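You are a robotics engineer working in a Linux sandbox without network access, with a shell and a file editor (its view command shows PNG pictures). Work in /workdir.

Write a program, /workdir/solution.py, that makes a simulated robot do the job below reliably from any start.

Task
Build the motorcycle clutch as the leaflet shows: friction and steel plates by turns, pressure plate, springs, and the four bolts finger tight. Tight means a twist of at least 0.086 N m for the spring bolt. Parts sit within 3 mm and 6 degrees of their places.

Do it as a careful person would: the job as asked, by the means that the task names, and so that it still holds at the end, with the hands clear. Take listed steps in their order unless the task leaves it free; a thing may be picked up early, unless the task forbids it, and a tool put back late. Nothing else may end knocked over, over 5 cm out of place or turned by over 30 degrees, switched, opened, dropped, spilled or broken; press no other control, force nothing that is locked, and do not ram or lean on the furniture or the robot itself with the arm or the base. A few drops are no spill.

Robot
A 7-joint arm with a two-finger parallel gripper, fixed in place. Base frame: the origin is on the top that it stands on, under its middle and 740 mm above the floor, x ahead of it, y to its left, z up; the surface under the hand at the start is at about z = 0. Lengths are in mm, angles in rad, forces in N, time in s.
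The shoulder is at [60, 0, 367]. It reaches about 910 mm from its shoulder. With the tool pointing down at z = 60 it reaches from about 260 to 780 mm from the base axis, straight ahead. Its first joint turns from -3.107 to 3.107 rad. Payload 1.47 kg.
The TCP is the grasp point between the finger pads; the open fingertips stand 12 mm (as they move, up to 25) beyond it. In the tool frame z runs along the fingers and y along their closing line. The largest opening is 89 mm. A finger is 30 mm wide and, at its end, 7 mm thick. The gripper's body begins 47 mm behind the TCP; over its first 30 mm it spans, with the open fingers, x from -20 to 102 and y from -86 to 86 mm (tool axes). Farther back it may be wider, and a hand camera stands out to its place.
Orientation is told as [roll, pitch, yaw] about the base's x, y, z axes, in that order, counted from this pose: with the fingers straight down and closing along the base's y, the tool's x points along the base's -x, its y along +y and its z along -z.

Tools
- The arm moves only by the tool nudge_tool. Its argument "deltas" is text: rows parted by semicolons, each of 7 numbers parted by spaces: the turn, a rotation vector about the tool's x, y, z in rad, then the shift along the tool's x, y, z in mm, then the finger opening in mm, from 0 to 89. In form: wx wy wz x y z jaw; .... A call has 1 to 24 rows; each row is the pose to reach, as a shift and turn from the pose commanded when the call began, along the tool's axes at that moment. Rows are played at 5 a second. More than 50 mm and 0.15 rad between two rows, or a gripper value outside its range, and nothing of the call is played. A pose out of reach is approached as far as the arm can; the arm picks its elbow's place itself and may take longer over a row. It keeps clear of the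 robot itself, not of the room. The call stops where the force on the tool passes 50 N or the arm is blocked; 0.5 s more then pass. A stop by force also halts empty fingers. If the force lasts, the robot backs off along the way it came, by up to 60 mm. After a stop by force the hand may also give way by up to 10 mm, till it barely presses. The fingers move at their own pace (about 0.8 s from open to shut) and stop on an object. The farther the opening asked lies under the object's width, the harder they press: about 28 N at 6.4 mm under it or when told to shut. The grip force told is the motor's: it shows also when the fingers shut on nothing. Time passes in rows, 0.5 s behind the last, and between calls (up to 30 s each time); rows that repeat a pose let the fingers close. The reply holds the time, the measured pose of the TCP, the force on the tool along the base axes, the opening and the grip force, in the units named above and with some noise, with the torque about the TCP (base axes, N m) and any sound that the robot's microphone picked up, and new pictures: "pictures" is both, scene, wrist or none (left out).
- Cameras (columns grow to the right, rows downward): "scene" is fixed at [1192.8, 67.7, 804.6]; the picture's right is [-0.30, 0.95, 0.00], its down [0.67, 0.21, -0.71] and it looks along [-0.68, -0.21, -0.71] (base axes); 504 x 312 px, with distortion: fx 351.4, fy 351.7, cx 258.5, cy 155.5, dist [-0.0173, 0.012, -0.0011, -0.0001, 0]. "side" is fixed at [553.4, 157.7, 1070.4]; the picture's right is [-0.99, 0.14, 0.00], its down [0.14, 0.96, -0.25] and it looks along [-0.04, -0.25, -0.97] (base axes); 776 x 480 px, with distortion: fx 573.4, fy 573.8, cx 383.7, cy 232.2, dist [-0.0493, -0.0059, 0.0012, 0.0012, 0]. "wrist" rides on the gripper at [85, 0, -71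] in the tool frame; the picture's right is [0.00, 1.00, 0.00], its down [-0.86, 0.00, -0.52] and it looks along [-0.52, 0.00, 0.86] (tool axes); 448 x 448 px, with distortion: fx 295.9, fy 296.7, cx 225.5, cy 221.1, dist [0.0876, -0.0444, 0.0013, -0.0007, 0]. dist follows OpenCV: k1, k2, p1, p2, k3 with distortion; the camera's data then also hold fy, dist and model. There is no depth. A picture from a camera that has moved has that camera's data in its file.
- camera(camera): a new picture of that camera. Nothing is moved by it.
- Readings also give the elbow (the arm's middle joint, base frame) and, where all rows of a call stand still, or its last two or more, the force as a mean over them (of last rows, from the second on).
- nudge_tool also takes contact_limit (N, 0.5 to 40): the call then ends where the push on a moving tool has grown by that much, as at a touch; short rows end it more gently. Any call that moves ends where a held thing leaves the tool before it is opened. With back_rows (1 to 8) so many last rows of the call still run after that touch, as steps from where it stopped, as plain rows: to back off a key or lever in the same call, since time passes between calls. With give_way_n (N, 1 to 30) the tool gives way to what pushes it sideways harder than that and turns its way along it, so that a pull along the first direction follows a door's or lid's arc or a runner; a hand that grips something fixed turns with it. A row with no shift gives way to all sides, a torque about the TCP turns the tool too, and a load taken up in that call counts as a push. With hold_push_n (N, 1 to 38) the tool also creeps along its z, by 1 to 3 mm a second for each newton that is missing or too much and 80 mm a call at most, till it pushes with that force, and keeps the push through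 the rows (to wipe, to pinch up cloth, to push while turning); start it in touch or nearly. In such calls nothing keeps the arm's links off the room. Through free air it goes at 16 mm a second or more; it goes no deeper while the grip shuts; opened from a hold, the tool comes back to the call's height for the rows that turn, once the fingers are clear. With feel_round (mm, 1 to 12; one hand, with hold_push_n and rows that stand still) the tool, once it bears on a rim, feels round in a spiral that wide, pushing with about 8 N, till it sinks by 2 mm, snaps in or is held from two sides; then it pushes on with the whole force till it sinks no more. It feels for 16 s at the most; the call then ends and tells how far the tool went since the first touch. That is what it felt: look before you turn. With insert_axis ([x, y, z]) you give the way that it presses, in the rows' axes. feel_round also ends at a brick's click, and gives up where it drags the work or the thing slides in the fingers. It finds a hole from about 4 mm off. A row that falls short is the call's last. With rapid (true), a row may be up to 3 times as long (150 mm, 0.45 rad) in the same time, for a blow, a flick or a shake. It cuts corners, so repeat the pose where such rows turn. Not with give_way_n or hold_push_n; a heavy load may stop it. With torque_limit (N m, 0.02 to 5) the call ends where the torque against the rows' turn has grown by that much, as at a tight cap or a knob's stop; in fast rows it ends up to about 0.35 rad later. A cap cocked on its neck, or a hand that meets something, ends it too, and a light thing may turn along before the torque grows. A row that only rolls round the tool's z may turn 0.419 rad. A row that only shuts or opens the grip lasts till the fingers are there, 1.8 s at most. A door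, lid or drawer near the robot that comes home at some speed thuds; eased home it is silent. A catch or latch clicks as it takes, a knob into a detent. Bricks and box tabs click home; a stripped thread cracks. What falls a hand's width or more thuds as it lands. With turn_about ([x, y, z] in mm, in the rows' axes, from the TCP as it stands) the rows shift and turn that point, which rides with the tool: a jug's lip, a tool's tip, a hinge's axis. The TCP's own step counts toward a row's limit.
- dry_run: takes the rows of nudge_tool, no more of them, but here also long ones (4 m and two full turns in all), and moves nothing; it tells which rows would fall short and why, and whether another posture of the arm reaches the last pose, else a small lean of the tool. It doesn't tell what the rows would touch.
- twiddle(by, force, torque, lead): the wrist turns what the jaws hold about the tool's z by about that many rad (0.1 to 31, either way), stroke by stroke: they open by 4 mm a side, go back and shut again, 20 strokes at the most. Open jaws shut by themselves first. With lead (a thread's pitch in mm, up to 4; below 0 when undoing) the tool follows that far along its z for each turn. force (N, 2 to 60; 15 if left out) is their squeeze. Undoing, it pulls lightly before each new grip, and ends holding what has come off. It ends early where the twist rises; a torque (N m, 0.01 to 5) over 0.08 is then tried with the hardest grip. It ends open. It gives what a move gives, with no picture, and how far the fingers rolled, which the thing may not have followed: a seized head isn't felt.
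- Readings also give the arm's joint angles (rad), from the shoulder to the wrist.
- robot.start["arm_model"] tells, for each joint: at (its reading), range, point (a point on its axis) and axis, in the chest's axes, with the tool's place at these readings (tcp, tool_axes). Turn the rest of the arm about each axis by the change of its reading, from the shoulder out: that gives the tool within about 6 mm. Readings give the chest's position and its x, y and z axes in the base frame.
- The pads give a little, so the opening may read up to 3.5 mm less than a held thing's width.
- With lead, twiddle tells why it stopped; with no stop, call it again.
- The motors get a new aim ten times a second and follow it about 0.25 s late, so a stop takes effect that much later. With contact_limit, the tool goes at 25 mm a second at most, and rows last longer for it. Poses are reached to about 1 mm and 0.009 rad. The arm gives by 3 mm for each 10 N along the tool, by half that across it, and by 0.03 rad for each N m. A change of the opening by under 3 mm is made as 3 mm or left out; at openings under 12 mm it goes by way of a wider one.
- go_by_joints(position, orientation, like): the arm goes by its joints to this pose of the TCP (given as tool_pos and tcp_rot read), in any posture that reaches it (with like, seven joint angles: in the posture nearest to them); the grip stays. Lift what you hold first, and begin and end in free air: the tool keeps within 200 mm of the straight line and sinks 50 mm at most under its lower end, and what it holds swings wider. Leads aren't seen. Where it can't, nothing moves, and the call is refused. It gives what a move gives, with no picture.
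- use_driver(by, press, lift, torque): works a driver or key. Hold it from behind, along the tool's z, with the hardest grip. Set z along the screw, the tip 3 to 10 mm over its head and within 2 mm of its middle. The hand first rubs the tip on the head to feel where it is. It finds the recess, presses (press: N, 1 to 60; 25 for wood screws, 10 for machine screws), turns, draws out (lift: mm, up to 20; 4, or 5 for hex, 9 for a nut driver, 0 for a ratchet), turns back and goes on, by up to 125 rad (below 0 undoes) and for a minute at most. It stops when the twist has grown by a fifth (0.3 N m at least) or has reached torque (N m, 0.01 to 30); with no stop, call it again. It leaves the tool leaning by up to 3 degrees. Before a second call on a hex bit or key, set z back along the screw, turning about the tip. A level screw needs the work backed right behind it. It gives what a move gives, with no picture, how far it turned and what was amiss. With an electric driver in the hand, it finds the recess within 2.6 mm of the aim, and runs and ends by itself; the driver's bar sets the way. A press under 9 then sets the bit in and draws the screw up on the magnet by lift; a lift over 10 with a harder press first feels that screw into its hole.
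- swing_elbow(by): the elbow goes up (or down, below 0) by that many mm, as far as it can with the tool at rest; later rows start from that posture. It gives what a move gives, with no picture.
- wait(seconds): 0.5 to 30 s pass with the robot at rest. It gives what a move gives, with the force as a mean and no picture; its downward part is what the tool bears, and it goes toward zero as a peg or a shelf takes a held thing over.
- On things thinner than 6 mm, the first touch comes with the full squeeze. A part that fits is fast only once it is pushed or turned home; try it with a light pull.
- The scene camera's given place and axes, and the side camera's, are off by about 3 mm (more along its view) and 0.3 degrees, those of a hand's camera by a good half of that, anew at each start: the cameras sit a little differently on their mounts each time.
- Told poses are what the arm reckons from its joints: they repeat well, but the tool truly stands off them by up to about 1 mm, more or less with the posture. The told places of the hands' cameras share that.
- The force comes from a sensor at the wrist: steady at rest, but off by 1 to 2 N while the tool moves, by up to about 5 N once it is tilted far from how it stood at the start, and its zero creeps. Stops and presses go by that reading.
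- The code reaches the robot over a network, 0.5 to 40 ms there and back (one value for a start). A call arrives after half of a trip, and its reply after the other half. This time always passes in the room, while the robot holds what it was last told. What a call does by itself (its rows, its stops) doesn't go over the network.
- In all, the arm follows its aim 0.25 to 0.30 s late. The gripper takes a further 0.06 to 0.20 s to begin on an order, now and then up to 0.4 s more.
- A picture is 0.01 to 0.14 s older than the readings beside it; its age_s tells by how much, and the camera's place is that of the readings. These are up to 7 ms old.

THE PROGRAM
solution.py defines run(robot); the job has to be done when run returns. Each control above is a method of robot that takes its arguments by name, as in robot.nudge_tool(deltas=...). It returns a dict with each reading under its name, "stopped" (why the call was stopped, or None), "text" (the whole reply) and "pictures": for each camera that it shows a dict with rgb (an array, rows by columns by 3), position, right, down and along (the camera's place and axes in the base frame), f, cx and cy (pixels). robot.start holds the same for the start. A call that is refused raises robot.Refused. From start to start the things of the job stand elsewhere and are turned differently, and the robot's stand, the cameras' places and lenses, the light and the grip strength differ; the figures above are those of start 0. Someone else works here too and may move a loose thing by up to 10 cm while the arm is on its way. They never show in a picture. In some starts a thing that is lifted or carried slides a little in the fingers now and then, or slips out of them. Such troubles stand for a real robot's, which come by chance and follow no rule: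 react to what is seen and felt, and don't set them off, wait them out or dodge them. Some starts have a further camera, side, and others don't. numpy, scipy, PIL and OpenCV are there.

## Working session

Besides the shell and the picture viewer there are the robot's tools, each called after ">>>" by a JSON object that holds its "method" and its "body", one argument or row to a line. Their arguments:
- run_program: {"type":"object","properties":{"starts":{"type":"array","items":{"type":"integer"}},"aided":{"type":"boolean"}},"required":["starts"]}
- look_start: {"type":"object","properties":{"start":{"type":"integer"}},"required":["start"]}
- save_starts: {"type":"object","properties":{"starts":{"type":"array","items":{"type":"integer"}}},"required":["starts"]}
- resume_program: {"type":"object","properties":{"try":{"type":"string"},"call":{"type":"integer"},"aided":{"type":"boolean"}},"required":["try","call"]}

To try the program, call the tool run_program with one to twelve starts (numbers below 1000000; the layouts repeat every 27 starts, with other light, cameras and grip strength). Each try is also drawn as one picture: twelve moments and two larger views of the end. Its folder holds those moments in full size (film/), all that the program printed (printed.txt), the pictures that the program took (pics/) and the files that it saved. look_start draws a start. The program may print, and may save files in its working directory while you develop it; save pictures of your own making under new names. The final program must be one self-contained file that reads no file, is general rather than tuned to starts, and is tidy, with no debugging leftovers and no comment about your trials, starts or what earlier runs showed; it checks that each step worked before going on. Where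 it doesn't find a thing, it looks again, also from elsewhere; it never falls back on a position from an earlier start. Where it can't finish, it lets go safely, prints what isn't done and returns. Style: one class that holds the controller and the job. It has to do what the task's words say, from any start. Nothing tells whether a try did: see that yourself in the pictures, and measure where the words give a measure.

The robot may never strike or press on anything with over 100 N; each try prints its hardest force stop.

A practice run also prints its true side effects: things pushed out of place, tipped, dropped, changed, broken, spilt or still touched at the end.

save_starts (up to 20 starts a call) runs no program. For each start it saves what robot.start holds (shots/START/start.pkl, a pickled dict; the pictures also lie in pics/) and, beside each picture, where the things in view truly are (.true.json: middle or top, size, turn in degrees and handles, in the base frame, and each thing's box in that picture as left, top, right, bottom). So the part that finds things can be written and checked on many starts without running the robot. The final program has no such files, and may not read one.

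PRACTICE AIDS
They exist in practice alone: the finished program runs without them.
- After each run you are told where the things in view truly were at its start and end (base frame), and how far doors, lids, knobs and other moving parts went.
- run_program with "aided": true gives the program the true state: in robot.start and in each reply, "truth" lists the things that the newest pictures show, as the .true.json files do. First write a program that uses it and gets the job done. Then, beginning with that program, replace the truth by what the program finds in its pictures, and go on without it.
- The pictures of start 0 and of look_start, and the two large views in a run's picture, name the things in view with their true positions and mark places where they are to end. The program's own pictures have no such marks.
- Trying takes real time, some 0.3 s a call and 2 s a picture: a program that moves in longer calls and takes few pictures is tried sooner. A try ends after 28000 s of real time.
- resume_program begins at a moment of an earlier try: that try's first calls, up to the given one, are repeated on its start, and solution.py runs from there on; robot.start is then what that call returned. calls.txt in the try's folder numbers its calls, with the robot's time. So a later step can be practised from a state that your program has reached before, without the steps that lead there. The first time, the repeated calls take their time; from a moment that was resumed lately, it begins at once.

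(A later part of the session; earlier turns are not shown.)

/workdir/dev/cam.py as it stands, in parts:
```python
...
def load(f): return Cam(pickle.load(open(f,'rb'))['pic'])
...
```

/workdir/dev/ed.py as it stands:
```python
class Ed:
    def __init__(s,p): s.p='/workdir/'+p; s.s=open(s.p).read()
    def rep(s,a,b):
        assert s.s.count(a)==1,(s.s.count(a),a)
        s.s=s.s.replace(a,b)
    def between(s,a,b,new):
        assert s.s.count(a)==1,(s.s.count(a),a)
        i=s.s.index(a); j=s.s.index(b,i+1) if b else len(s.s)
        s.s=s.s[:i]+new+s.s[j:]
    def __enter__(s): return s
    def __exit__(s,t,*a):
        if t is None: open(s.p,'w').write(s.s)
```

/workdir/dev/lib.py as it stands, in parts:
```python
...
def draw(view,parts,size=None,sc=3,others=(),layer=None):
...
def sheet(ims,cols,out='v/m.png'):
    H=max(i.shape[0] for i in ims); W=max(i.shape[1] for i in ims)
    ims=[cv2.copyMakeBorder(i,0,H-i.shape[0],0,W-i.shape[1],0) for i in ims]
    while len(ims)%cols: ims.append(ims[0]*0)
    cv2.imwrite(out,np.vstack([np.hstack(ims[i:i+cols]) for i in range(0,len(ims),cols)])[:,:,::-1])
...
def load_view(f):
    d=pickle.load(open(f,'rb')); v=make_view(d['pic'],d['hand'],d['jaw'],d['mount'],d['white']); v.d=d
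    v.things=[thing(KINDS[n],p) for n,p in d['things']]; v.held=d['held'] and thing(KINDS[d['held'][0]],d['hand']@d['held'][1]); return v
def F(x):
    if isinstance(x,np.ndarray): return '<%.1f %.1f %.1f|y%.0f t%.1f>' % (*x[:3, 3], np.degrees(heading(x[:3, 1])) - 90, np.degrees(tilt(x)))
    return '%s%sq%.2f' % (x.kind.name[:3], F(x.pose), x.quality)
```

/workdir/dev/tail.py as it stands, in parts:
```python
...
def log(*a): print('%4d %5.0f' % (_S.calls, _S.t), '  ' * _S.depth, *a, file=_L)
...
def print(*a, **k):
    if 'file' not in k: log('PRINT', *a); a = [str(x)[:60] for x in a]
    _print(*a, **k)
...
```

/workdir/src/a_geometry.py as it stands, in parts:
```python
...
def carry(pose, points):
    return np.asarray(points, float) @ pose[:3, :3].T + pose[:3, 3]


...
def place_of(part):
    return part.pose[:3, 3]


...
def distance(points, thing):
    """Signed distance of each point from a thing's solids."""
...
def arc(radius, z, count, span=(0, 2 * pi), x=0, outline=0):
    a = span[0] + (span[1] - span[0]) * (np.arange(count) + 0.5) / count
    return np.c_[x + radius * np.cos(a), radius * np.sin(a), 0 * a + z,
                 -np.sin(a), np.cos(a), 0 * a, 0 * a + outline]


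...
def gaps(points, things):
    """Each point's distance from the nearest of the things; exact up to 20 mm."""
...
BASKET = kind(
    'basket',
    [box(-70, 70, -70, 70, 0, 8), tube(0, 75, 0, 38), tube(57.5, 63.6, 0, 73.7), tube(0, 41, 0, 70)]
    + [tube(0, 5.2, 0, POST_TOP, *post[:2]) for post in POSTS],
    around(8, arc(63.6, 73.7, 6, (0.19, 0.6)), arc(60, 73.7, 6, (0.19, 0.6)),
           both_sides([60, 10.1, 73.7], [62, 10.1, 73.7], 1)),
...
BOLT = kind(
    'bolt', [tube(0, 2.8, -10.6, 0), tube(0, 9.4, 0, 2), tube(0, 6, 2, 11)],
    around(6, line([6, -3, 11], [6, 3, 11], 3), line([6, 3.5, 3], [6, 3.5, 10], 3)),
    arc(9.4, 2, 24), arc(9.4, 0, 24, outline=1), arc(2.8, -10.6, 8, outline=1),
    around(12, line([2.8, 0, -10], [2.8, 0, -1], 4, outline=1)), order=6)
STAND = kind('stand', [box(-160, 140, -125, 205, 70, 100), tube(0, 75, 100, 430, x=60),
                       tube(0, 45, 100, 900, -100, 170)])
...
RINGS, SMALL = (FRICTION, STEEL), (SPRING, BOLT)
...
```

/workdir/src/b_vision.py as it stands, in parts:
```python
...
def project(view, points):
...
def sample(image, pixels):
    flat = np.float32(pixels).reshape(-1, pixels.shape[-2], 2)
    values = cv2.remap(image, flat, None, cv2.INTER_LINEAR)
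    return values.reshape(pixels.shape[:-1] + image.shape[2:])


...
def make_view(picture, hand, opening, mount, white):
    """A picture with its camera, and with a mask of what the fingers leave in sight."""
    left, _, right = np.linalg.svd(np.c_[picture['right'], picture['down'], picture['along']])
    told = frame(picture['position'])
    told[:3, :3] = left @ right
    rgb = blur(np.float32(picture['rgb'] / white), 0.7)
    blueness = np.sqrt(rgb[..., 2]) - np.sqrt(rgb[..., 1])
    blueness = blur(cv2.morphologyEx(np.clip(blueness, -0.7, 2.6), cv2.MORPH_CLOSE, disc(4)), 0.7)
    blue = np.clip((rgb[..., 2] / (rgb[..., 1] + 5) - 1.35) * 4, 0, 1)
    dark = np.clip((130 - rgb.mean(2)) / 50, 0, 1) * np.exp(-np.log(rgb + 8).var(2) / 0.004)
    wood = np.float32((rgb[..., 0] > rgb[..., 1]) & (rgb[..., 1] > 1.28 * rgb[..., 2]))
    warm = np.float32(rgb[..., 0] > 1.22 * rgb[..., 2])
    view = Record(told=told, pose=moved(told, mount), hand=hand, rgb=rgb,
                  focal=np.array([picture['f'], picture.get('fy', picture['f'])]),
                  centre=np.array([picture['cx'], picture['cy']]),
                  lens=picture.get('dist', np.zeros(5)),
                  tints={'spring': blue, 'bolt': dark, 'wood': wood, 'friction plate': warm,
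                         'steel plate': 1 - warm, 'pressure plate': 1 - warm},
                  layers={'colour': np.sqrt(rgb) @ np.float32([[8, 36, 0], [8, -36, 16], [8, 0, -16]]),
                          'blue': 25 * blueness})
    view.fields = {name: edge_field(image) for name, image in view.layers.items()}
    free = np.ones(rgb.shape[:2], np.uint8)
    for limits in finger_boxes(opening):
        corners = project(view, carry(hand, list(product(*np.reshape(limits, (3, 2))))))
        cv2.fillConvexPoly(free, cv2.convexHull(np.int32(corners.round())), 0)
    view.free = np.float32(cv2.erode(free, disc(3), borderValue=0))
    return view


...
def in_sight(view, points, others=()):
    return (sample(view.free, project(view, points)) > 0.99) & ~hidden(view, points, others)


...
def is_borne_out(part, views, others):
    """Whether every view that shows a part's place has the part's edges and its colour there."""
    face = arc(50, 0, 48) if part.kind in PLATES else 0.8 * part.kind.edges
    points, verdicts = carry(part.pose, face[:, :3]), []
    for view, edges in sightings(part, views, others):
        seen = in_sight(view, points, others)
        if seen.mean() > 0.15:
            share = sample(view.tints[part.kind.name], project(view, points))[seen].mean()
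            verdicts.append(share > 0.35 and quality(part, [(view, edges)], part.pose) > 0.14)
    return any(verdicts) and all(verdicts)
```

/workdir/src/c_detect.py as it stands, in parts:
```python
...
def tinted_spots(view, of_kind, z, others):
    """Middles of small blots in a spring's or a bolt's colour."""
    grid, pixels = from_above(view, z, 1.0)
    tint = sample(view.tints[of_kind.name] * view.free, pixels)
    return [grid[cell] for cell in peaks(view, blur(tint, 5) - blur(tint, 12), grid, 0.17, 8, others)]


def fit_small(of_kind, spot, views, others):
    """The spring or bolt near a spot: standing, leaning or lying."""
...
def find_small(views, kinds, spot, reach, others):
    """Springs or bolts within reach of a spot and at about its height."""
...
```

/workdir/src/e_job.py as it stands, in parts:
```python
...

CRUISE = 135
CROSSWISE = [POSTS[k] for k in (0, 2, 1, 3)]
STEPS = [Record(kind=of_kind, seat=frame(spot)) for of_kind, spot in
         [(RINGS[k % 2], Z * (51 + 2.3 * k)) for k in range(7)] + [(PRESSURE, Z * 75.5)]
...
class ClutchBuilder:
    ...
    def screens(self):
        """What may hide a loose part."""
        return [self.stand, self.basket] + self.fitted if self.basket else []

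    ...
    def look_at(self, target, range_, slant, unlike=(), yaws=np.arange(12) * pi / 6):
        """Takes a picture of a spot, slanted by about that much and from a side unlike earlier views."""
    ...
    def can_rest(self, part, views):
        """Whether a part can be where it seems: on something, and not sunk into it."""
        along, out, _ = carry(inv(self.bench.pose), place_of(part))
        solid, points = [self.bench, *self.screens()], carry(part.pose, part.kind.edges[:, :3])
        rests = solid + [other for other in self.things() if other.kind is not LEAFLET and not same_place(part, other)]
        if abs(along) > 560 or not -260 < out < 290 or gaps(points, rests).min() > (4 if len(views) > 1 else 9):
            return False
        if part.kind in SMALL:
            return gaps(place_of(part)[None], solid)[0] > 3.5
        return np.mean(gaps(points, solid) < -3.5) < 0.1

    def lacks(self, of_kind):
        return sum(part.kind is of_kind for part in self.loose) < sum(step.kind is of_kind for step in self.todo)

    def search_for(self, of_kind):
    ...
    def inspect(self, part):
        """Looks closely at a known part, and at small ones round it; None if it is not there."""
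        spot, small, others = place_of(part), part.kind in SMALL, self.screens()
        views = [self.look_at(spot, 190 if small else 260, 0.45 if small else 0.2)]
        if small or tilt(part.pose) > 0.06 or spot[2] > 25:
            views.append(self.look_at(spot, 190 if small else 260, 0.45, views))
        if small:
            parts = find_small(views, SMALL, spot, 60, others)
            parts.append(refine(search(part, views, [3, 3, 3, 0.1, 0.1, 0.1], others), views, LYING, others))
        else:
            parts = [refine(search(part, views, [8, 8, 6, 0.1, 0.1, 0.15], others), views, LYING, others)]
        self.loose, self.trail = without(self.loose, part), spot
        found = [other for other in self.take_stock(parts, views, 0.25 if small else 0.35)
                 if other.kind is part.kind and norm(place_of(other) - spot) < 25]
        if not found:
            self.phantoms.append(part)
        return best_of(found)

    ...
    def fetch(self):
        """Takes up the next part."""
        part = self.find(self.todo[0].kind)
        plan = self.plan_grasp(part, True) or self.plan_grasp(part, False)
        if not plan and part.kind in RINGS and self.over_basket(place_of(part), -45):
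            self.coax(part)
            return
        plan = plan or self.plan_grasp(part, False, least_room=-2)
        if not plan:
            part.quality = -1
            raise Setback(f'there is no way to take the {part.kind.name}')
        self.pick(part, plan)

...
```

```bash
cd /workdir; dev/lg 037_start58 220 | grep -B12 -A14 "taken anew" | head -60; cat dev/t17.py; grep -n "^75[3-9] \|^76[0-9] " runs/037_start55/c.txt | cut -c1-250
```

```text
 458   692  place  [<535.2 98.0 148.9|y-166 t0.4> 0 [ 0.2  0.3  0.   2.2  0.   0.6 -0.1]] 
 462   697  sight_fitted spr<530.1 97.2 89.5|y-0 t0.8>q0.51 v113 
 462   697  ===== bolt 12
 469   707  inspect bol<477.5 350.4 10.0|y88 t69.6>q0.35  
 469   707  plan_grasp {cost=9.37 least=1.50 depth=4.00 width=19 opening=25 pose=<473.4 358.5 31.5|y-268 t44.5> touch=True total=15.66}  (6s)
 481   735    * nudge_tool stopped in row 7: the force on the tool changed by as much a [473.6, 357.7, 31.1] F [0.7, -0.6, 0.8] w 24.8 
 483   738  pick  [18.80 bol<-9.4 0.0 20.6|y-4 t67.0>q0.00 [ 1.1  1.1 -0.2  1.2 -0.4  1.4  2.8]] 
 484   738    measure_held bol<478.8 350.4 26.1|y88 t70.1>q0.32 [bol<-9.4 -0.8 20.7|y-5 t66.8>q0.32 18.80 v118 true-est [-0.8  0.6 -0.1] tilt 110] 
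 484   738    plan_release   
 486   741      REFUSED go_by_joints it found no way there; nothing moved
 490   752      * nudge_tool stopped in row 6: the force on the tool changed by as much a [333.2, 173.4, 36.9] F [0.8, -0.4, 0.2] w 18.8 
 493   756    set_down  <338.2 167.3 65.6|y-58 t44.5> 
 493   756  place RAISED Setback('the bolt has to be taken anew')
 493   756  PRINT Setback: the bolt has to be taken anew.
 493   756  ===== bolt 12
 503   772  inspect bol<589.9 286.3 17.1|y-220 t0.6>q0.48  
 503   772  plan_grasp {cost=0.38 least=4 depth=7.00 width=14 opening=20 pose=<589.7 286.0 46.2|y-130 t0.6> touch=False total=0.39}  
 515   789  pick  [11.90 bol<-0.5 0.0 29.0|y90 t0.1>q0.00 [ 0.5  0.8  0.   1.7 -0.   0.7 -0.4]] 
 516   790    measure_held bol<590.0 285.1 32.6|y-220 t0.6>q0.21 [bol<-0.7 0.5 28.8|y90 t0.1>q0.21 11.90 v123 true-est [-1.   0.9  0.4] tilt 3] 
 516   790    plan_release {cost=0.03 step=step seat=<19.1 19.1 97.0|y-255 t0.0> pose=<530.2 136.1 125.6|y-165 t0.1> rise=6.50 total=0.03}  
 520   795    measure_held bol<530.2 136.2 129.4|y-255 t0.4>q0.21 [bol<-0.4 0.3 29.1|y90 t0.1>q0.21 11.90 v124 true-est [-1.2  0.8 -0.4] tilt 3] 
 522   797    measure_held bol<529.4 134.9 112.4|y-255 t0.1>q0.15 [bol<-0.5 0.0 29.0|y-270 t0.1>q0.15 11.90 v125 true-est [-0.4  1.1 -0.4] tilt 3] 
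 526   801      * nudge_tool stopped in row 4: the force on the tool changed by as much a [529.7, 135.4, 136.0] F [0.7, -0.9, 0.2] w 11.9 
 531   805      * nudge_tool stopped in row 3: the force on the tool changed by as much a [529.6, 136.2, 137.0] F [1.0, -0.3, 0.2] w 11.9 
 536   810      * nudge_tool stopped in row 7: the force on the tool changed by as much a [529.9, 135.5, 132.5] F [0.6, -0.2, 0.4] w 11.9 
 536   810    feel_in  <529.9 135.5 132.5|y-165 t0.3> 
 539   814  place  [<529.9 135.6 164.4|y-165 t0.3> 0 [ 0.3  0.3  0.   2.2 -0.   0.7  0. ]] 
 542   818  sight_fitted bol<529.4 135.3 102.5|y-17 t1.6>q0.40 v126 
exec(open('/workdir/dev/lib.py').read())
import sys
ims=[]
for k in sys.argv[2:]:
    v=load_view(glob.glob('runs/%s*/v%03d.pkl'%(sys.argv[1],int(k)))[0])
    ps=[t for t in v.things if t.kind.edges is not None]+([v.held] if v.held else [])
    ims.append(label(draw(v,ps,sc=1.4),'%s %s'%(k,v.d['by'])))
sheet(ims,min(3,len(ims)))
744:753 look _look2 nudge_tool 0.0000 0.0000 0.0000 0.000 0.000 0.000 0.0 {'pictures': 'wrist'} -> [406.1, -435.6, 53.0] [-0.002, 0.747, 0.79] F [0.6, 0.0, -0.1] w 18.8 None
745:754 glide move nudge_tool  0.0000 0.0000 0.0000 76.801 -0.166 -82.938 0.0 {} -> [406.4, -435.2, 166.1] [0.007, 0.749, 0.792] F [0.4, -0.4, -0.3] w 18.8 None
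746:755 swing travel go_by_joints  {'position': [306.82092849941796, -216.22769206186936, 164.22868709356806]} -> [307.7, -216.5, 164.1] [-0.002, -0.557, 1.832] F [0.7, -0.3, 0.2] w 18.8 None
747:756 glide move nudge_tool  0.0000 0.0040 0.0004 65.068 0.990 105.405 0.0 {} -> [306.0, -216.0, 39.9] [0.0, -0.551, 1.833] F [0.5, 0.3, 0.3] w 18.8 None
748:757 glide set_down nudge_tool  -0.0000 0.0000 -0.0000 8.377 0.000 13.632 0.0 {'contact_limit': 2} -> [306.3, -216.9, 35.2] [0.0, -0.551, 1.831] F [0.6, 0.0, 0.6] w 18.8 stopped in row 5: the force on the tool changed by as much as was asked; the 
749:758 set_opening release nudge_tool  0.0000 0.0000 0.0000 0.000 0.000 0.000 25.8 {} -> [306.3, -216.9, 35.1] [0.0, -0.551, 1.831] F [0.7, 0.1, 0.5] w 25.6 None
750:759 glide move nudge_tool  0.0000 0.0000 0.0000 0.000 -0.000 -12.000 25.8 {} -> [307.8, -223.3, 45.7] [0.0, -0.551, 1.831] F [0.6, 0.1, 0.2] w 25.6 None
751:760 glide move nudge_tool  0.0000 0.0000 0.0000 -10.471 0.000 -17.040 25.8 {} -> [307.3, -222.0, 65.8] [0.0, -0.551, 1.831] F [0.4, 0.1, 0.3] w 25.6 None
752:761 glide move nudge_tool  0.0000 0.0000 0.0000 -51.502 0.000 -83.813 25.8 {} -> [307.7, -222.6, 163.9] [0.0, -0.55, 1.831] F [0.7, 0.0, 0.3] w 25.6 None
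753:762 set_opening look_at nudge_tool  0.0000 0.0000 0.0000 0.000 0.000 0.000 89.0 {} -> [307.7, -222.5, 163.6] [0.0, -0.55, 1.833] F [0.5, 0.2, 0.2] w 88.8 None
754:763 swing travel go_by_joints  {'position': [301.7595089345183, -204.4778342050725, 148.63743522072758]} -> [302.8, -204.5, 148.3] [0.002, 0.101, 1.571] F [0.2, -0.1, 0.3] w 88.8 None
755:764 glide move nudge_tool  0.0020 -0.0010 0.0002 -3.203 0.978 31.385 89.0 {} -> [301.0, -204.1, 117.3] [0.002, 0.1, 1.571] F [0.3, 0.2, 0.1] w 88.8 None
756:765 look _look2 nudge_tool 0.0000 0.0000 0.0000 0.000 0.000 0.000 89.0 {'pictures': 'wrist'} -> [301.0, -204.1, 117.5] [0.002, 0.1, 1.571] F [0.5, 0.3, -0.1] w 88.8 None
757:766 glide move nudge_tool  -0.0000 0.0000 -0.0000 3.119 0.062 -31.083 89.0 {} -> [301.0, -204.5, 147.8] [0.0, 0.1, 1.572] F [0.3, 0.2, 0.2] w 88.8 None
758:767 glide move nudge_tool -0.0000 0.0000 0.0000 0.084 0.000 -0.832 89.0 {} -> [301.0, -204.8, 149.2] [0.002, 0.1, 1.572] F [0.5, 0.1, 0.0] w 88.8 None
759:768 swing travel go_by_joints  {'position': [305.5809065878865, -197.85917922175503, 148.63738703644134]} -> [306.1, -198.3, 148.2] [-0.003, 0.101, -2.618] F [0.4, 0.4, 0.6] w 88.8 None
760:769 glide move nudge_tool  -0.0030 -0.0010 -0.0000 -3.399 -0.547 31.264 89.0 {} -> [305.4, -198.0, 116.8] [0.002, 0.1, -2.62] F [0.4, 0.4, 0.3] w 88.8 None
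```

```bash
cd /workdir; python3 dev/t17.py 037_start55 152 153 154 155 156 157
```

```text
(no output)
```

View /workdir/v/m.png

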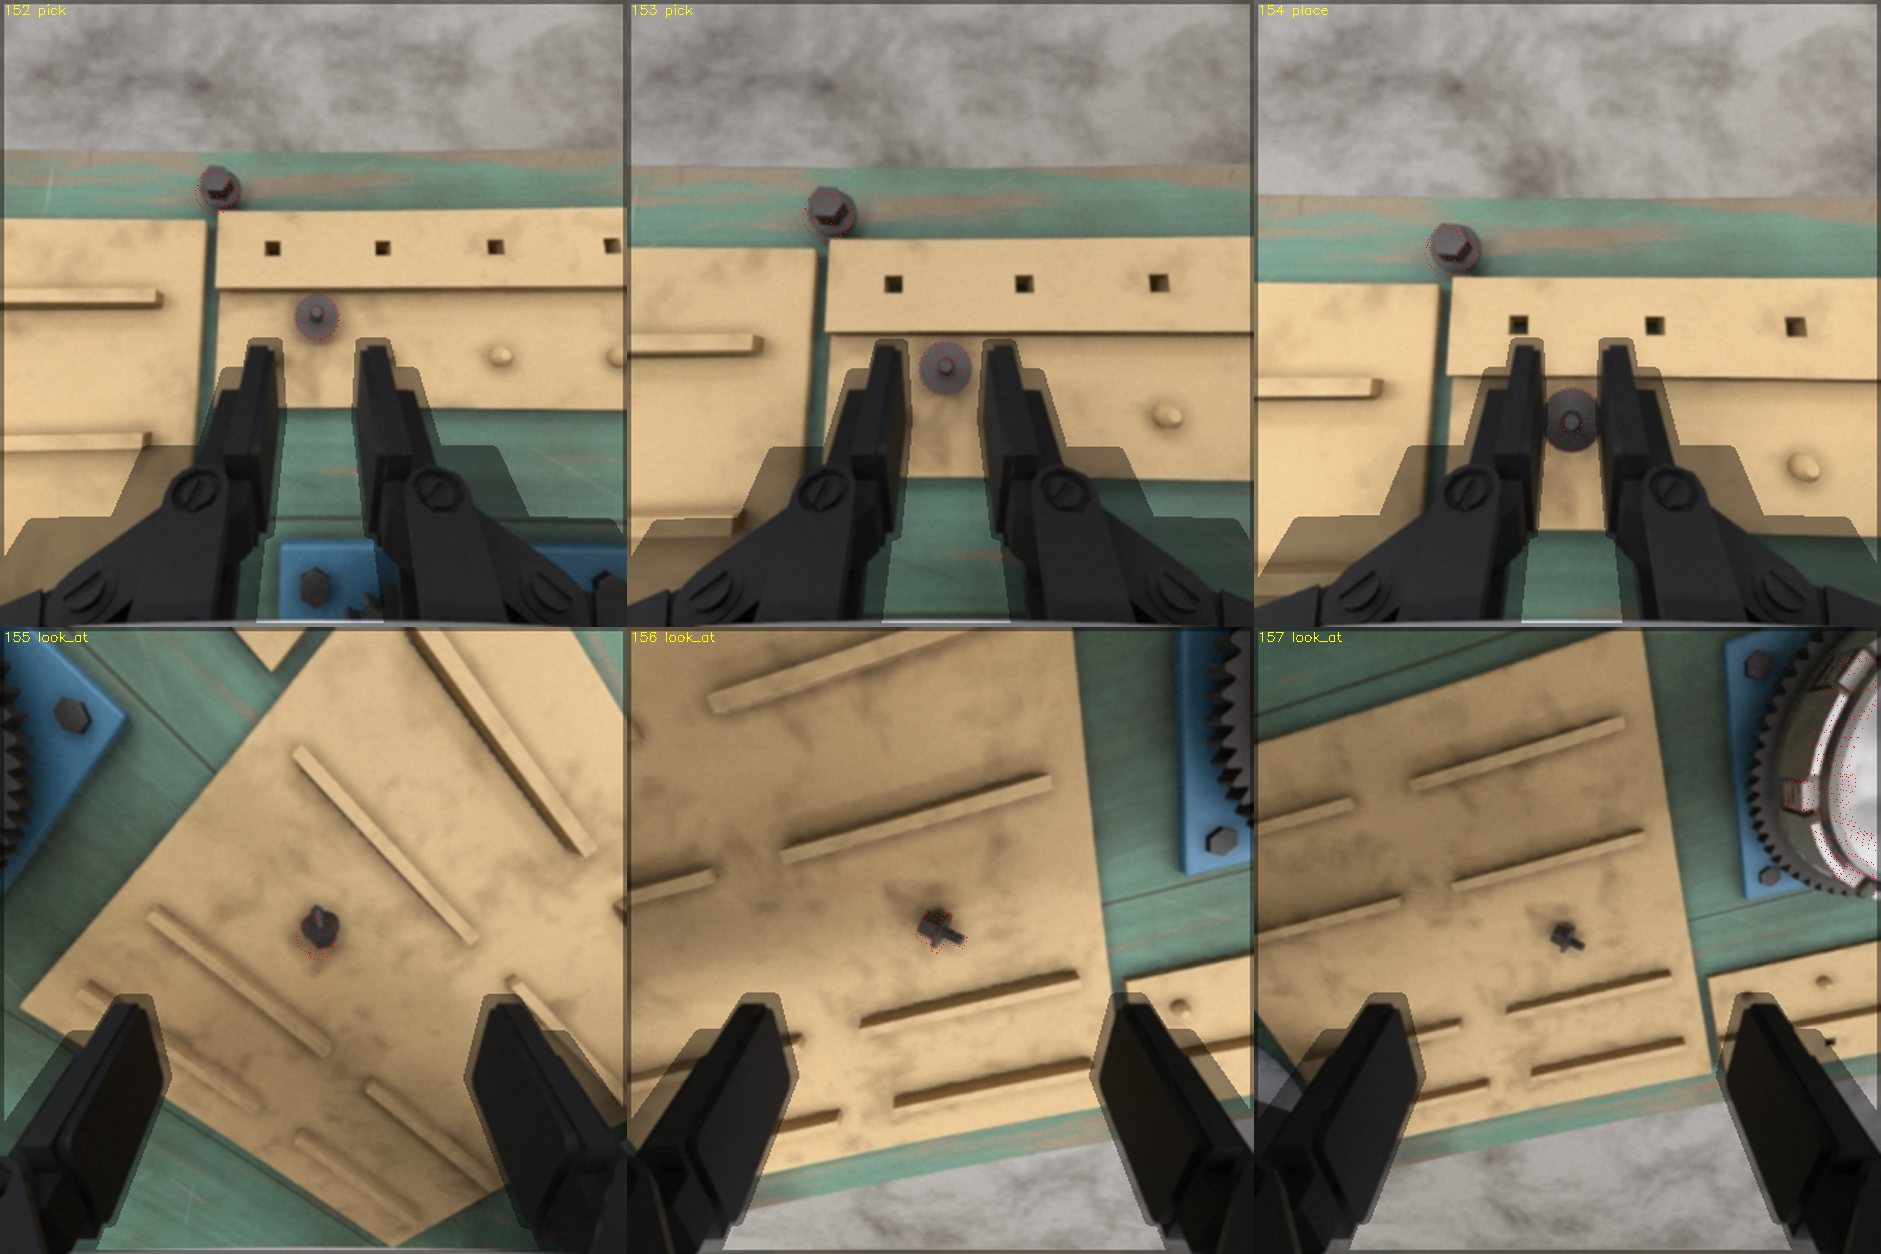

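```bash
cd /workdir; cat > dev/t27.py <<'E'
exec(open('/workdir/dev/lib.py').read())
import sys
V=[load_view(glob.glob('runs/%s*/v%03d.pkl'%(sys.argv[1],int(k)))[0]) for k in sys.argv[2:]]
v=V[0]; c=v.pose[:3,3]+v.pose[:3,2]*(12-v.pose[2,3])/v.pose[2,2]
print('white',v.d['white'],[ (t['centre'],t['tilt']) for t in v.d['truth'] or [] if 'bolt' in t['name']])
P=find_small(V,[BOLT],c,60,[]); print([F(p) for p in P])
p=fit_small(BOLT,c,V,[]); print(F(p),p.pose[2,2],is_borne_out(p,V,[]))
ims=[]
for v in V:
    pts=project(v,carry(p.pose,.8*BOLT.edges[:,:3])); rgb=sample(v.rgb,pts); print(np.percentile(rgb,[25,50,75],axis=0).round().tolist(),sample(v.tints['bolt'],pts).mean(),np.median(np.log(rgb+8).var(1)))
    u=project(v,place_of(p)[None])[0]
    ims+=[draw(v,[p],70,6),cv2.resize(cv2.getRectSubPix(np.uint8(np.dstack([v.tints['bolt']*255]*3)),(70,70),tuple(u.tolist())),None,fx=6,fy=6)]
sheet(ims,4)
E
python3 dev/t27.py 037_start55 155 156; dev/lg 037_start58 200 | grep -n "v14[89]\|v15" | head; python3 dev/t27.py 037_start58 149 150
```

```text
white [1.07 1.   0.9 ] [([503.0, -288.0, 97.0], 0), ([449.0, -288.0, 97.0], 0), ([300.0, -201.0, 16.0], 111), ([390.0, -515.0, 11.0], 0)]
['bol<299.7 -201.2 15.7|y-260 t69.0>q0.42']
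bol<299.7 -201.2 15.6|y-260 t69.5>q0.40 -0.3498377177259436 False
[[55.0, 50.0, 47.0], [59.0, 53.0, 51.0], [66.0, 59.0, 54.0]] 0.5498707 0.0021358698
[[51.0, 46.0, 42.0], [61.0, 56.0, 47.0], [72.0, 61.0, 55.0]] 0.22786964 0.009504039
200: 723  1457  sight_fitted bol<491.5 135.6 96.9|y-0 t0.2>q0.46 v148 
white [1.11 1.   0.84] [([529.0, 136.0, 97.0], 0), ([491.0, 136.0, 97.0], 0), ([326.0, 178.0, 15.0], 111), ([491.0, 98.0, 97.0], 0)]
['bol<326.5 178.0 16.2|y-61 t70.2>q0.45']
bol<326.4 178.0 16.2|y-60 t69.9>q0.42 -0.3432186229350811 False
[[38.0, 33.0, 27.0], [51.0, 44.0, 35.0], [63.0, 57.0, 48.0]] 0.22687247 0.015360033
[[43.0, 38.0, 33.0], [47.0, 42.0, 37.0], [53.0, 46.0, 42.0]] 0.25978345 0.0076704705
```

View /workdir/v/m.png

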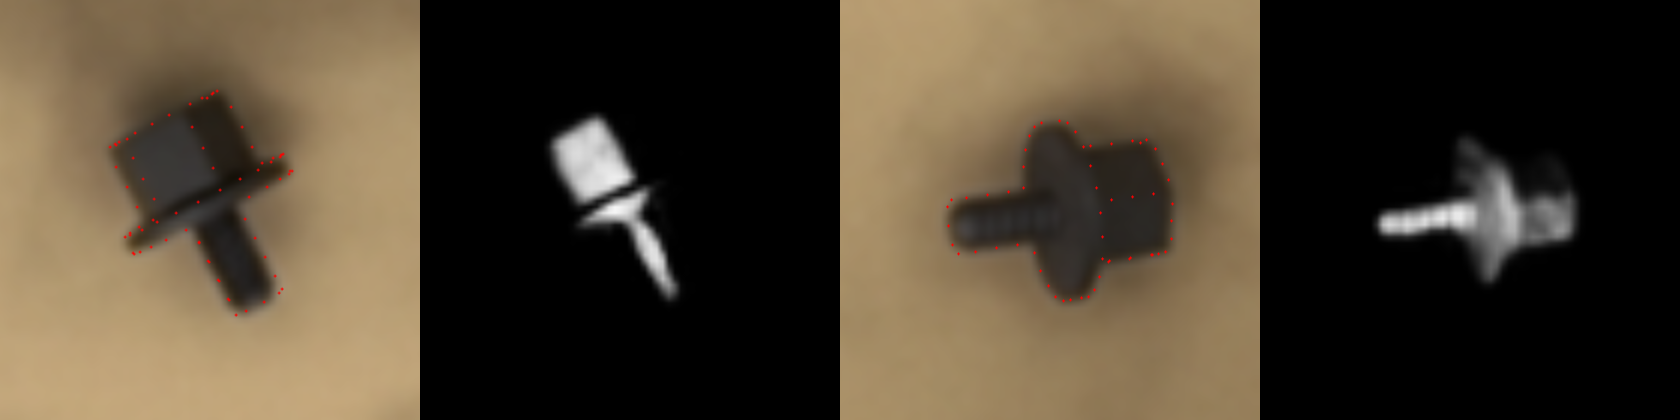

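```bash
cd /workdir; cat > dev/t28.py <<'E'
exec(open('/workdir/dev/lib.py').read())
def tints(rgb):
    L=np.log(rgb+8); a=L[...,1]-(L[...,0]+L[...,2])/2; w=L[...,0]-L[...,2]; d=np.clip((130-rgb.mean(2))/50,0,1)
    return [d*np.exp(-L.var(2)/.004), d*np.exp(-(a/.12)**2-((w-.1)/.3)**2), d*np.exp(-(a/.1)**2-((w-.1)/.25)**2), d*np.exp(-L.var(2)/.015),np.clip((120-rgb.mean(2))/50,0,1)*np.exp(-(a/.12)**2-((w-.1)/.3)**2)]
S=[];FP=[];MISS=[]
for f in sorted(glob.glob('runs/037*/v*.pkl')):
    d=pickle.load(open(f,'rb'))
    if d['by']!='look_at' or not d['truth'] or len(d['things'])<10: continue
    v=load_view(f); c=v.pose[:3,3]+v.pose[:3,2]*(12-v.pose[2,3])/v.pose[2,2]
    if norm(c-v.pose[:3,3])>320: continue
    B=[np.array(t['centre']) for t in d['truth'] if 'bolt' in t['name']]
    scr=[t for t in v.things if t.kind in (STAND,BASKET)]
    near=[p for p in B if p[2]<30 and norm(p-c)<150 and in_sight(v,p+arc(8,0,8)[:,:3],scr).all()]
    T=tints(v.rgb); fp=[];ms=[]
    for p in near: S.append([sample(t,project(v,p+arc(3.5,3,12)[:,:3])).mean() for t in T])
    for t in T:
        v.tints['bolt']=t; sp=[s for s in tinted_spots(v,BOLT,14,scr) if norm(s-c)<190]
        fp.append(sum(all(norm(s-p)>18 for p in B) for s in sp)); ms.append(sum(all(norm(s-p)>15 for s in sp) for p in near))
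    FP.append(fp);MISS.append(ms)
print(len(S),len(FP)); print(np.percentile(S,[0,2,10,50],axis=0)); print('fp',np.mean(FP,0),'miss',np.sum(MISS,0))
E
python3 dev/t28.py
```

```text
263 386
[[0.   0.3  0.19 0.16 0.3 ]
 [0.05 0.42 0.34 0.29 0.42]
 [0.21 0.57 0.51 0.46 0.52]
 [0.54 0.83 0.79 0.76 0.79]]
fp [1.37 1.98 1.82 4.29 1.57] miss [12  0  0 13  0]
```

```bash
cd /workdir; cat > /tmp/p.py <<'E'
exec(open('/workdir/dev/ed.py').read())
with Ed('src/b_vision.py') as e:
    e.rep("""    dark = np.clip((130 - rgb.mean(2)) / 50, 0, 1) * np.exp(-np.log(rgb + 8).var(2) / 0.004)
""","""    hue = np.log(rgb + 8) @ np.float32([[-4, 3.3], [8, 0], [-4, -3.3]]) - np.float32([0, 0.33])
    dark = np.clip((125 - rgb.mean(2)) / 50, 0, 1) * np.exp(-(hue ** 2).sum(2))
""")
    e.rep("share > 0.35 and","share > 0.3 and")
with Ed('src/e_job.py') as e:
    e.rep("""        if abs(along) > 560 or not -260 < out < 290 or gaps(points, rests).min() > (4 if len(views) > 1 else 9):
            return False
""","""        if abs(along) > 560 or not -260 < out < 290 or distance(place_of(part) + 75 * Z, self.stand) < 0:
            return False
        if gaps(points, rests).min() > (4 if len(views) > 1 else 9):
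            return False
""")
    e.rep("""        return sum(part.kind is of_kind for part in self.loose) < sum(step.kind is of_kind for step in self.todo)
""","""        at_hand = sum(part.kind is of_kind and part.quality > SHELVED for part in self.loose)
        return at_hand < sum(step.kind is of_kind for step in self.todo)
""")
    e.rep("""        spot, small, others = place_of(part), part.kind in SMALL, self.screens()
        views = [self.look_at(spot, 190 if small else 260, 0.45 if small else 0.2)]
""","""        spot, small, others = place_of(part), part.kind in SMALL, self.screens()
        part.quality = SHELVED
        views = [self.look_at(spot, 190 if small else 260, 0.45 if small else 0.2)]
""")
    e.rep("part.quality = -1\n","part.quality = SHELVED\n")
    e.rep("CRUISE = 135\n","CRUISE = 135\nSHELVED = -9  # the quality given to a part that cannot be got at\n")
E
python3 /tmp/p.py; python3 dev/t27.py 037_start55 155 156; python3 dev/t27.py 037_start58 149 150; dev/lg 037_start55 200 | grep -B8 -A10 "found no way there" | head -70
```

```text
white [1.07 1.   0.9 ] [([503.0, -288.0, 97.0], 0), ([449.0, -288.0, 97.0], 0), ([300.0, -201.0, 16.0], 111), ([390.0, -515.0, 11.0], 0)]
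['bol<299.7 -201.2 15.7|y-259 t68.8>q0.41']
bol<299.7 -201.2 15.6|y-260 t69.5>q0.40 -0.3498377177259436 True
[[55.0, 50.0, 47.0], [59.0, 53.0, 51.0], [66.0, 59.0, 54.0]] 0.9175005 0.0021358698
[[51.0, 46.0, 42.0], [61.0, 56.0, 47.0], [72.0, 61.0, 55.0]] 0.6996651 0.009504039
white [1.11 1.   0.84] [([529.0, 136.0, 97.0], 0), ([491.0, 136.0, 97.0], 0), ([326.0, 178.0, 15.0], 111), ([491.0, 98.0, 97.0], 0)]
['bol<326.5 178.0 16.2|y-61 t70.2>q0.44']
bol<326.4 178.0 16.2|y-60 t69.9>q0.42 -0.3432186229350811 True
[[38.0, 33.0, 27.0], [51.0, 44.0, 35.0], [63.0, 57.0, 48.0]] 0.60144085 0.015360033
[[43.0, 38.0, 33.0], [47.0, 42.0, 37.0], [53.0, 46.0, 42.0]] 0.78051597 0.0076704705
 467   665  sight_fitted spr<476.4 -315.1 89.9|y-225 t0.7>q0.51 v107 
 467   665  ===== spring 11
 474   675  inspect spr<302.6 -200.3 15.1|y-214 t89.4>q0.60  
 474   675  plan_grasp {cost=3.35 least=1.50 depth=3.50 width=17 opening=23 pose=<293.3 -194.1 34.2|y-214 t17.2> touch=True total=10.49}  (7s)
 485   700    * nudge_tool stopped in row 7: the force on the tool changed by as much a [293.1, -194.7, 34.4] F [-0.1, -0.1, 0.8] w 22.8 
 487   703  pick  [17.20 spr<4.6 0.0 21.6|y-0 t73.6>q0.00 [ 0.1  0.7 -0.9  2.9 -0.9 -0.8  0.8]] 
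 488   704    measure_held spr<302.6 -200.5 30.6|y-214 t89.0>q0.29 [spr<4.9 -0.1 21.9|y-0 t73.7>q0.29 17.20 v112 true-est [ 0.4 -0.5 -0.6] tilt 90] 
 488   704    plan_release {cost=1.88 step=step seat=<19.1 -19.1 86.5|y-60 t0.0> pose=<469.9 -279.5 97.2|y74 t73.7> rise=14.50 total=7.41}  
 490   706    REFUSED go_by_joints it found no way there; nothing moved
 491   706    REFUSED go_by_joints it found no way there; nothing moved
 492   706    REFUSED go_by_joints it found no way there; nothing moved
 492   706  place RAISED Refused('it found no way there; nothing moved')
 492   706  PRINT Setback: it found no way there; nothing moved.
 493   707    measure_held spr<372.0 -258.8 144.1|y-214 t89.0>q0.29 [spr<4.8 -0.4 21.8|y-0 t73.8>q0.29 17.20 v113 true-est [-0.  -0.2 -0.1] tilt 90] 
 493   707    plan_release {cost=1.88 step=step seat=<19.1 -19.1 86.5|y-60 t0.0> pose=<469.7 -279.3 97.0|y74 t73.8> rise=14.50 total=7.23}  
 494   707    REFUSED go_by_joints it found no way there; nothing moved
 495   707    REFUSED go_by_joints it found no way there; nothing moved
 496   707    REFUSED go_by_joints it found no way there; nothing moved
 496   707  place RAISED Refused('it found no way there; nothing moved')
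 496   707  PRINT Setback: it found no way there; nothing moved.
 497   709    measure_held spr<372.2 -258.6 144.1|y-214 t89.0>q0.31 [spr<4.9 -0.7 21.8|y-0 t73.8>q0.31 17.20 v114 true-est [-0.2 -0.4 -0.1] tilt 90] 
 498   709      REFUSED go_by_joints it found no way there; nothing moved
 499   709      REFUSED go_by_joints it found no way there; nothing moved
 502   712      REFUSED go_by_joints it found no way there; nothing moved
 506   718      * nudge_tool stopped in row 6: the force on the tool changed by as much a [296.6, -190.3, 34.4] F [0.0, -0.4, 0.5] w 17.2 
 509   722    set_down  <295.6 -187.1 66.1|y-243 t17.0> 
 509   722  place RAISED Setback('the spring has to be taken anew')
 509   722  PRINT Setback: the spring has to be taken anew.
 509   722  ===== spring 11
 519   735  inspect spr<301.5 -200.6 15.5|y-244 t88.5>q0.60  
 519   735  plan_grasp {cost=2.77 least=1.50 depth=6.00 width=17 opening=23 pose=<303.2 -204.0 34.9|y-243 t25.8> touch=True total=4.68}  (4s)
 532   757    * nudge_tool stopped in row 7: the force on the tool changed by as much a [303.6, -204.8, 35.3] F [0.0, 0.2, 1.6] w 22.4 
 534   760  pick  [17.20 spr<4.9 0.0 20.0|y0 t62.5>q0.00 [-0.8  0.4  0.   2.4  0.2  0.8  0.1]] 
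 535   761    measure_held spr<301.8 -200.7 31.3|y-243 t88.6>q0.30 [spr<5.0 -0.1 20.1|y0 t62.6>q0.30 17.20 v119 true-est [ 0.2  0.7 -0.3] tilt 90] 
```

```bash
cd /workdir; dev/lg 037_start59 210 | grep -B22 -A12 "PRINT.*not go in" | cut -c1-200; dev/lg 037_start59 210 | grep -B4 -A8 "PRINT.*has moved"; for s in 54 55 57 58 59 62; do dev/lg 037_start$s 250 | grep "tighten" | cut -c12-; done
```

```text
 315   496  pick  [17.10 spr<-4.9 0.0 19.3|y-0 t67.6>q0.00 [-0.1  0.8 -0.1  1.7 -0.3  0.9  2.4]] 
 316   496    measure_held spr<556.5 -176.0 25.7|y43 t86.7>q0.25 [spr<-4.7 0.1 19.4|y-0 t67.5>q0.25 17.10 v79 true-est [-0.5  0.  -1.7] tilt 90] 
 316   496    plan_release {cost=2.43 step=step seat=<-19.1 -19.1 86.5|y75 t0.0> pose=<487.0 -197.1 89.8|y-150 t67.5> rise=11.50 total=5.80}  
 320   506    measure_held spr<469.3 -205.6 129.5|y-150 t0.2>q0.16 [spr<-4.7 -0.1 19.4|y-0 t67.5>q0.16 17.10 v80 true-est [-1.3 -0.4 -0.5] tilt 176] 
 322   508    measure_held spr<469.9 -206.8 114.5|y-150 t0.2>q0.23 [spr<-5.5 -0.6 18.7|y-0 t67.5>q0.23 17.10 v81 true-est [-0.9 -1.2 -1.5] tilt 176] 
 324   510      * nudge_tool stopped in row 2: the force on the tool changed by as much a [487.3, -197.9, 111.6] F [-0.2, -0.4, 0.2] w 17.1 
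 332   517      * nudge_tool stopped in row 4: the force on the tool changed by as much a [486.5, -197.7, 111.7] F [0.0, -0.7, 0.4] w 17.1 
 336   520      * nudge_tool stopped in row 4: the force on the tool changed by as much a [487.7, -198.8, 111.5] F [-0.1, -0.6, 0.6] w 17.1 
 341   525      * nudge_tool stopped in row 5: the force on the tool changed by as much a [488.0, -197.3, 111.6] F [-0.4, -0.5, 0.5] w 17.1 
 346   530      * nudge_tool stopped in row 5: the force on the tool changed by as much a [485.8, -198.6, 111.6] F [-0.3, -0.5, 0.4] w 17.1 
 354   536      * nudge_tool stopped in row 5: the force on the tool changed by as much a [488.7, -199.0, 111.2] F [0.3, -0.4, 0.1] w 17.1 
 359   541      * nudge_tool stopped in row 4: the force on the tool changed by as much a [487.2, -196.5, 111.6] F [-0.2, -0.5, 0.1] w 17.1 
 362   544      * nudge_tool stopped in row 4: the force on the tool changed by as much a [485.8, -199.5, 111.6] F [-0.1, -0.3, 0.1] w 17.1 
 365   548      * nudge_tool stopped in row 8: the force on the tool changed by as much a [488.6, -197.3, 105.4] F [0.3, -0.3, -0.5] w 17.1 
 368   550      * nudge_tool stopped in row 3: the force on the tool changed by as much a [485.7, -197.4, 111.7] F [-0.1, -0.5, 0.1] w 17.1 
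 376   557      * nudge_tool stopped in row 5: the force on the tool changed by as much a [488.0, -199.9, 111.6] F [0.1, -0.4, 0.3] w 17.1 
 383   564      * nudge_tool stopped in row 4: the force on the tool changed by as much a [487.6, -196.1, 111.4] F [0.0, -0.2, 0.0] w 17.1 
 386   566      * nudge_tool stopped in row 4: the force on the tool changed by as much a [485.2, -199.1, 111.6] F [-0.2, -0.5, 0.1] w 17.1 
 389   570      * nudge_tool stopped in row 5: the force on the tool changed by as much a [489.8, -198.5, 111.6] F [-0.1, -0.3, 0.3] w 17.1 
 393   573      * nudge_tool stopped in row 4: the force on the tool changed by as much a [485.8, -196.0, 111.5] F [0.0, -0.4, 0.4] w 17.1 
 394   574    feel_in RAISED Setback('the spring does not go in')
 394   574  place RAISED Setback('the spring does not go in')
 394   574  PRINT Setback: the spring does not go in.
 395   575    measure_held spr<468.3 -205.0 112.9|y-150 t0.1>q0.22 [spr<-5.2 -0.8 18.9|y-0 t67.5>q0.22 17.10 v82 true-est [-1.3 -2.  -0.9] tilt 177] 
 395   575    plan_release {cost=2.43 step=step seat=<-19.1 -19.1 86.5|y75 t0.0> pose=<487.2 -198.0 89.2|y-150 t67.5> rise=11.50 total=6.47}  
 399   581    measure_held spr<470.2 -205.3 130.1|y-150 t0.1>q0.24 [spr<-5.6 -1.6 18.6|y-0 t67.4>q0.24 17.10 v83 true-est [-1.2 -1.7 -1.1] tilt 177] 
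 401   583    measure_held spr<469.7 -207.3 111.5|y-150 t0.3>q0.16 [spr<-5.3 -1.3 18.9|y-0 t67.4>q0.16 17.10 v84 true-est [-0.7 -1.7 -0.5] tilt 178] 
 405   587      * nudge_tool stopped in row 3: the force on the tool changed by as much a [487.9, -198.6, 111.6] F [-0.2, -0.5, 0.0] w 17.1 
 412   593      * nudge_tool stopped in row 5: the force on the tool changed by as much a [487.1, -197.9, 111.7] F [-0.4, -0.6, 0.4] w 17.1 
 418   598      * nudge_tool stopped in row 4: the force on the tool changed by as much a [487.5, -199.3, 111.7] F [0.1, -0.8, 0.6] w 17.1 
 421   602    feel_in  <488.5 -197.4 100.8|y-150 t67.2> 
 424   606  place  [<498.0 -192.1 125.7|y-150 t67.2> 0 [-0.   1.1 -0.1  1.2 -0.5  1.9 -0.5]] 
 429   614  sight_fitted spr<470.4 -206.9 87.8|y-225 t1.2>q0.52 v85 
 429   614  ===== spring 9
 437   624  inspect spr<549.2 -125.2 18.7|y-1 t0.4>q0.66  
 244   363  ===== pressure plate 7
 246   368  inspect pre<201.5 22.8 16.2|y-49 t0.3>q0.67  
 246   368  plan_grasp {cost=5.03 least=-1 depth=0.00 width=22 opening=28 pose=<206.1 26.9 46.8|y-139 t26.0> touch=False total=6.98}  
 250   377  pick RAISED Setback('the pressure plate has moved')
 250   377  PRINT Setback: the pressure plate has moved.
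 250   377  ===== pressure plate 7
 254   385  inspect   
 258   392  search_for  [pre<262.6 37.6 15.6|y42 t0.3>q0.71] (4s)
 260   400  inspect pre<262.4 37.3 16.1|y42 t0.3>q0.70  
 260   400  plan_grasp {cost=3.54 least=-1 depth=0.00 width=22 opening=28 pose=<265.4 39.7 46.0|y-138 t17.0> touch=False total=4.66}  
 275   421  pick  [20.70 pre<5.4 0.0 29.3|y-180 t16.9>q0.00 [ 0.3  0.1 -0.   2.9 -0.3  0.4 -0.1]] 
 276   422    measure_held pre<262.2 38.2 31.9|y42 t0.1>q0.55 [pre<5.2 -0.6 28.9|y-180 t16.9>q0.55 20.70 v71 true-est [-0.2 -0.2  1.1] tilt 0] 
 276   422    plan_release {cost=0.44 step=step seat=<0.0 0.0 75.5|y-180 t0.0> pose=<444.8 -209.9 104.9|y-225 t16.9> rise=14.00 total=2.51}  
 tighten  [0.12 0.06 0.05 -0.03 -0.06 0.02 0.10 0.16 0.14] 
 tighten  [0.11 0.15 0.13] 
 tighten  [0.10 0.11 0.14] 
 tighten  [0.01 -0.05 -0.11 0.06 0.06 0.15 0.17] 
 tighten  [0.10 0.11 0.14 0.14 0.20] 
 tighten  [-0.02 0.06 0.12 0.18] 
 tighten  [0.06 -0.02 -0.04 0.12 0.16 0.15] 
 tighten  [0.13 0.15 0.10 0.11 0.07 0.16 0.23] 
 tighten  [0.13 0.18] 
 tighten  [0.16 0.14 0.21] 
 tighten  [0.08 0.09 0.11 0.12 0.14 0.18 0.16] 
 tighten  [-0.06 0.09 0.14 0.15 0.16] 
 tighten  [0.06 0.13 0.14 0.10 0.12 0.02 0.01 -0.04 0.13 0.14 -0.01 0.05 0.01 -0.05 0.13 0.10 0.13 0.04 0.00 -0.03 0.14 0.11 0.12 0.06] 
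 tighten  [0.01 0.11 0.14 0.15] 
 tighten  [0.12 0.15 0.15 0.16 0.17] 
 tighten  [0.12 0.08 0.05 -0.01 0.00 0.11 0.16 0.19] 
 tighten  [0.14 0.20] 
 tighten  [0.09 0.16 0.13] 
 tighten  [0.13 0.12 0.12 0.16 0.19] 
 tighten  [0.08 0.10 0.13 0.18 0.15] 
 tighten  [0.12 0.12 0.14 0.16] 
```

```bash
cd /workdir; dev/mk; df -h /workdir | tail -1; du -sh runs
```

```text
/dev/vda        252G  4.2G   77G   6% /
2.7G	runs
```

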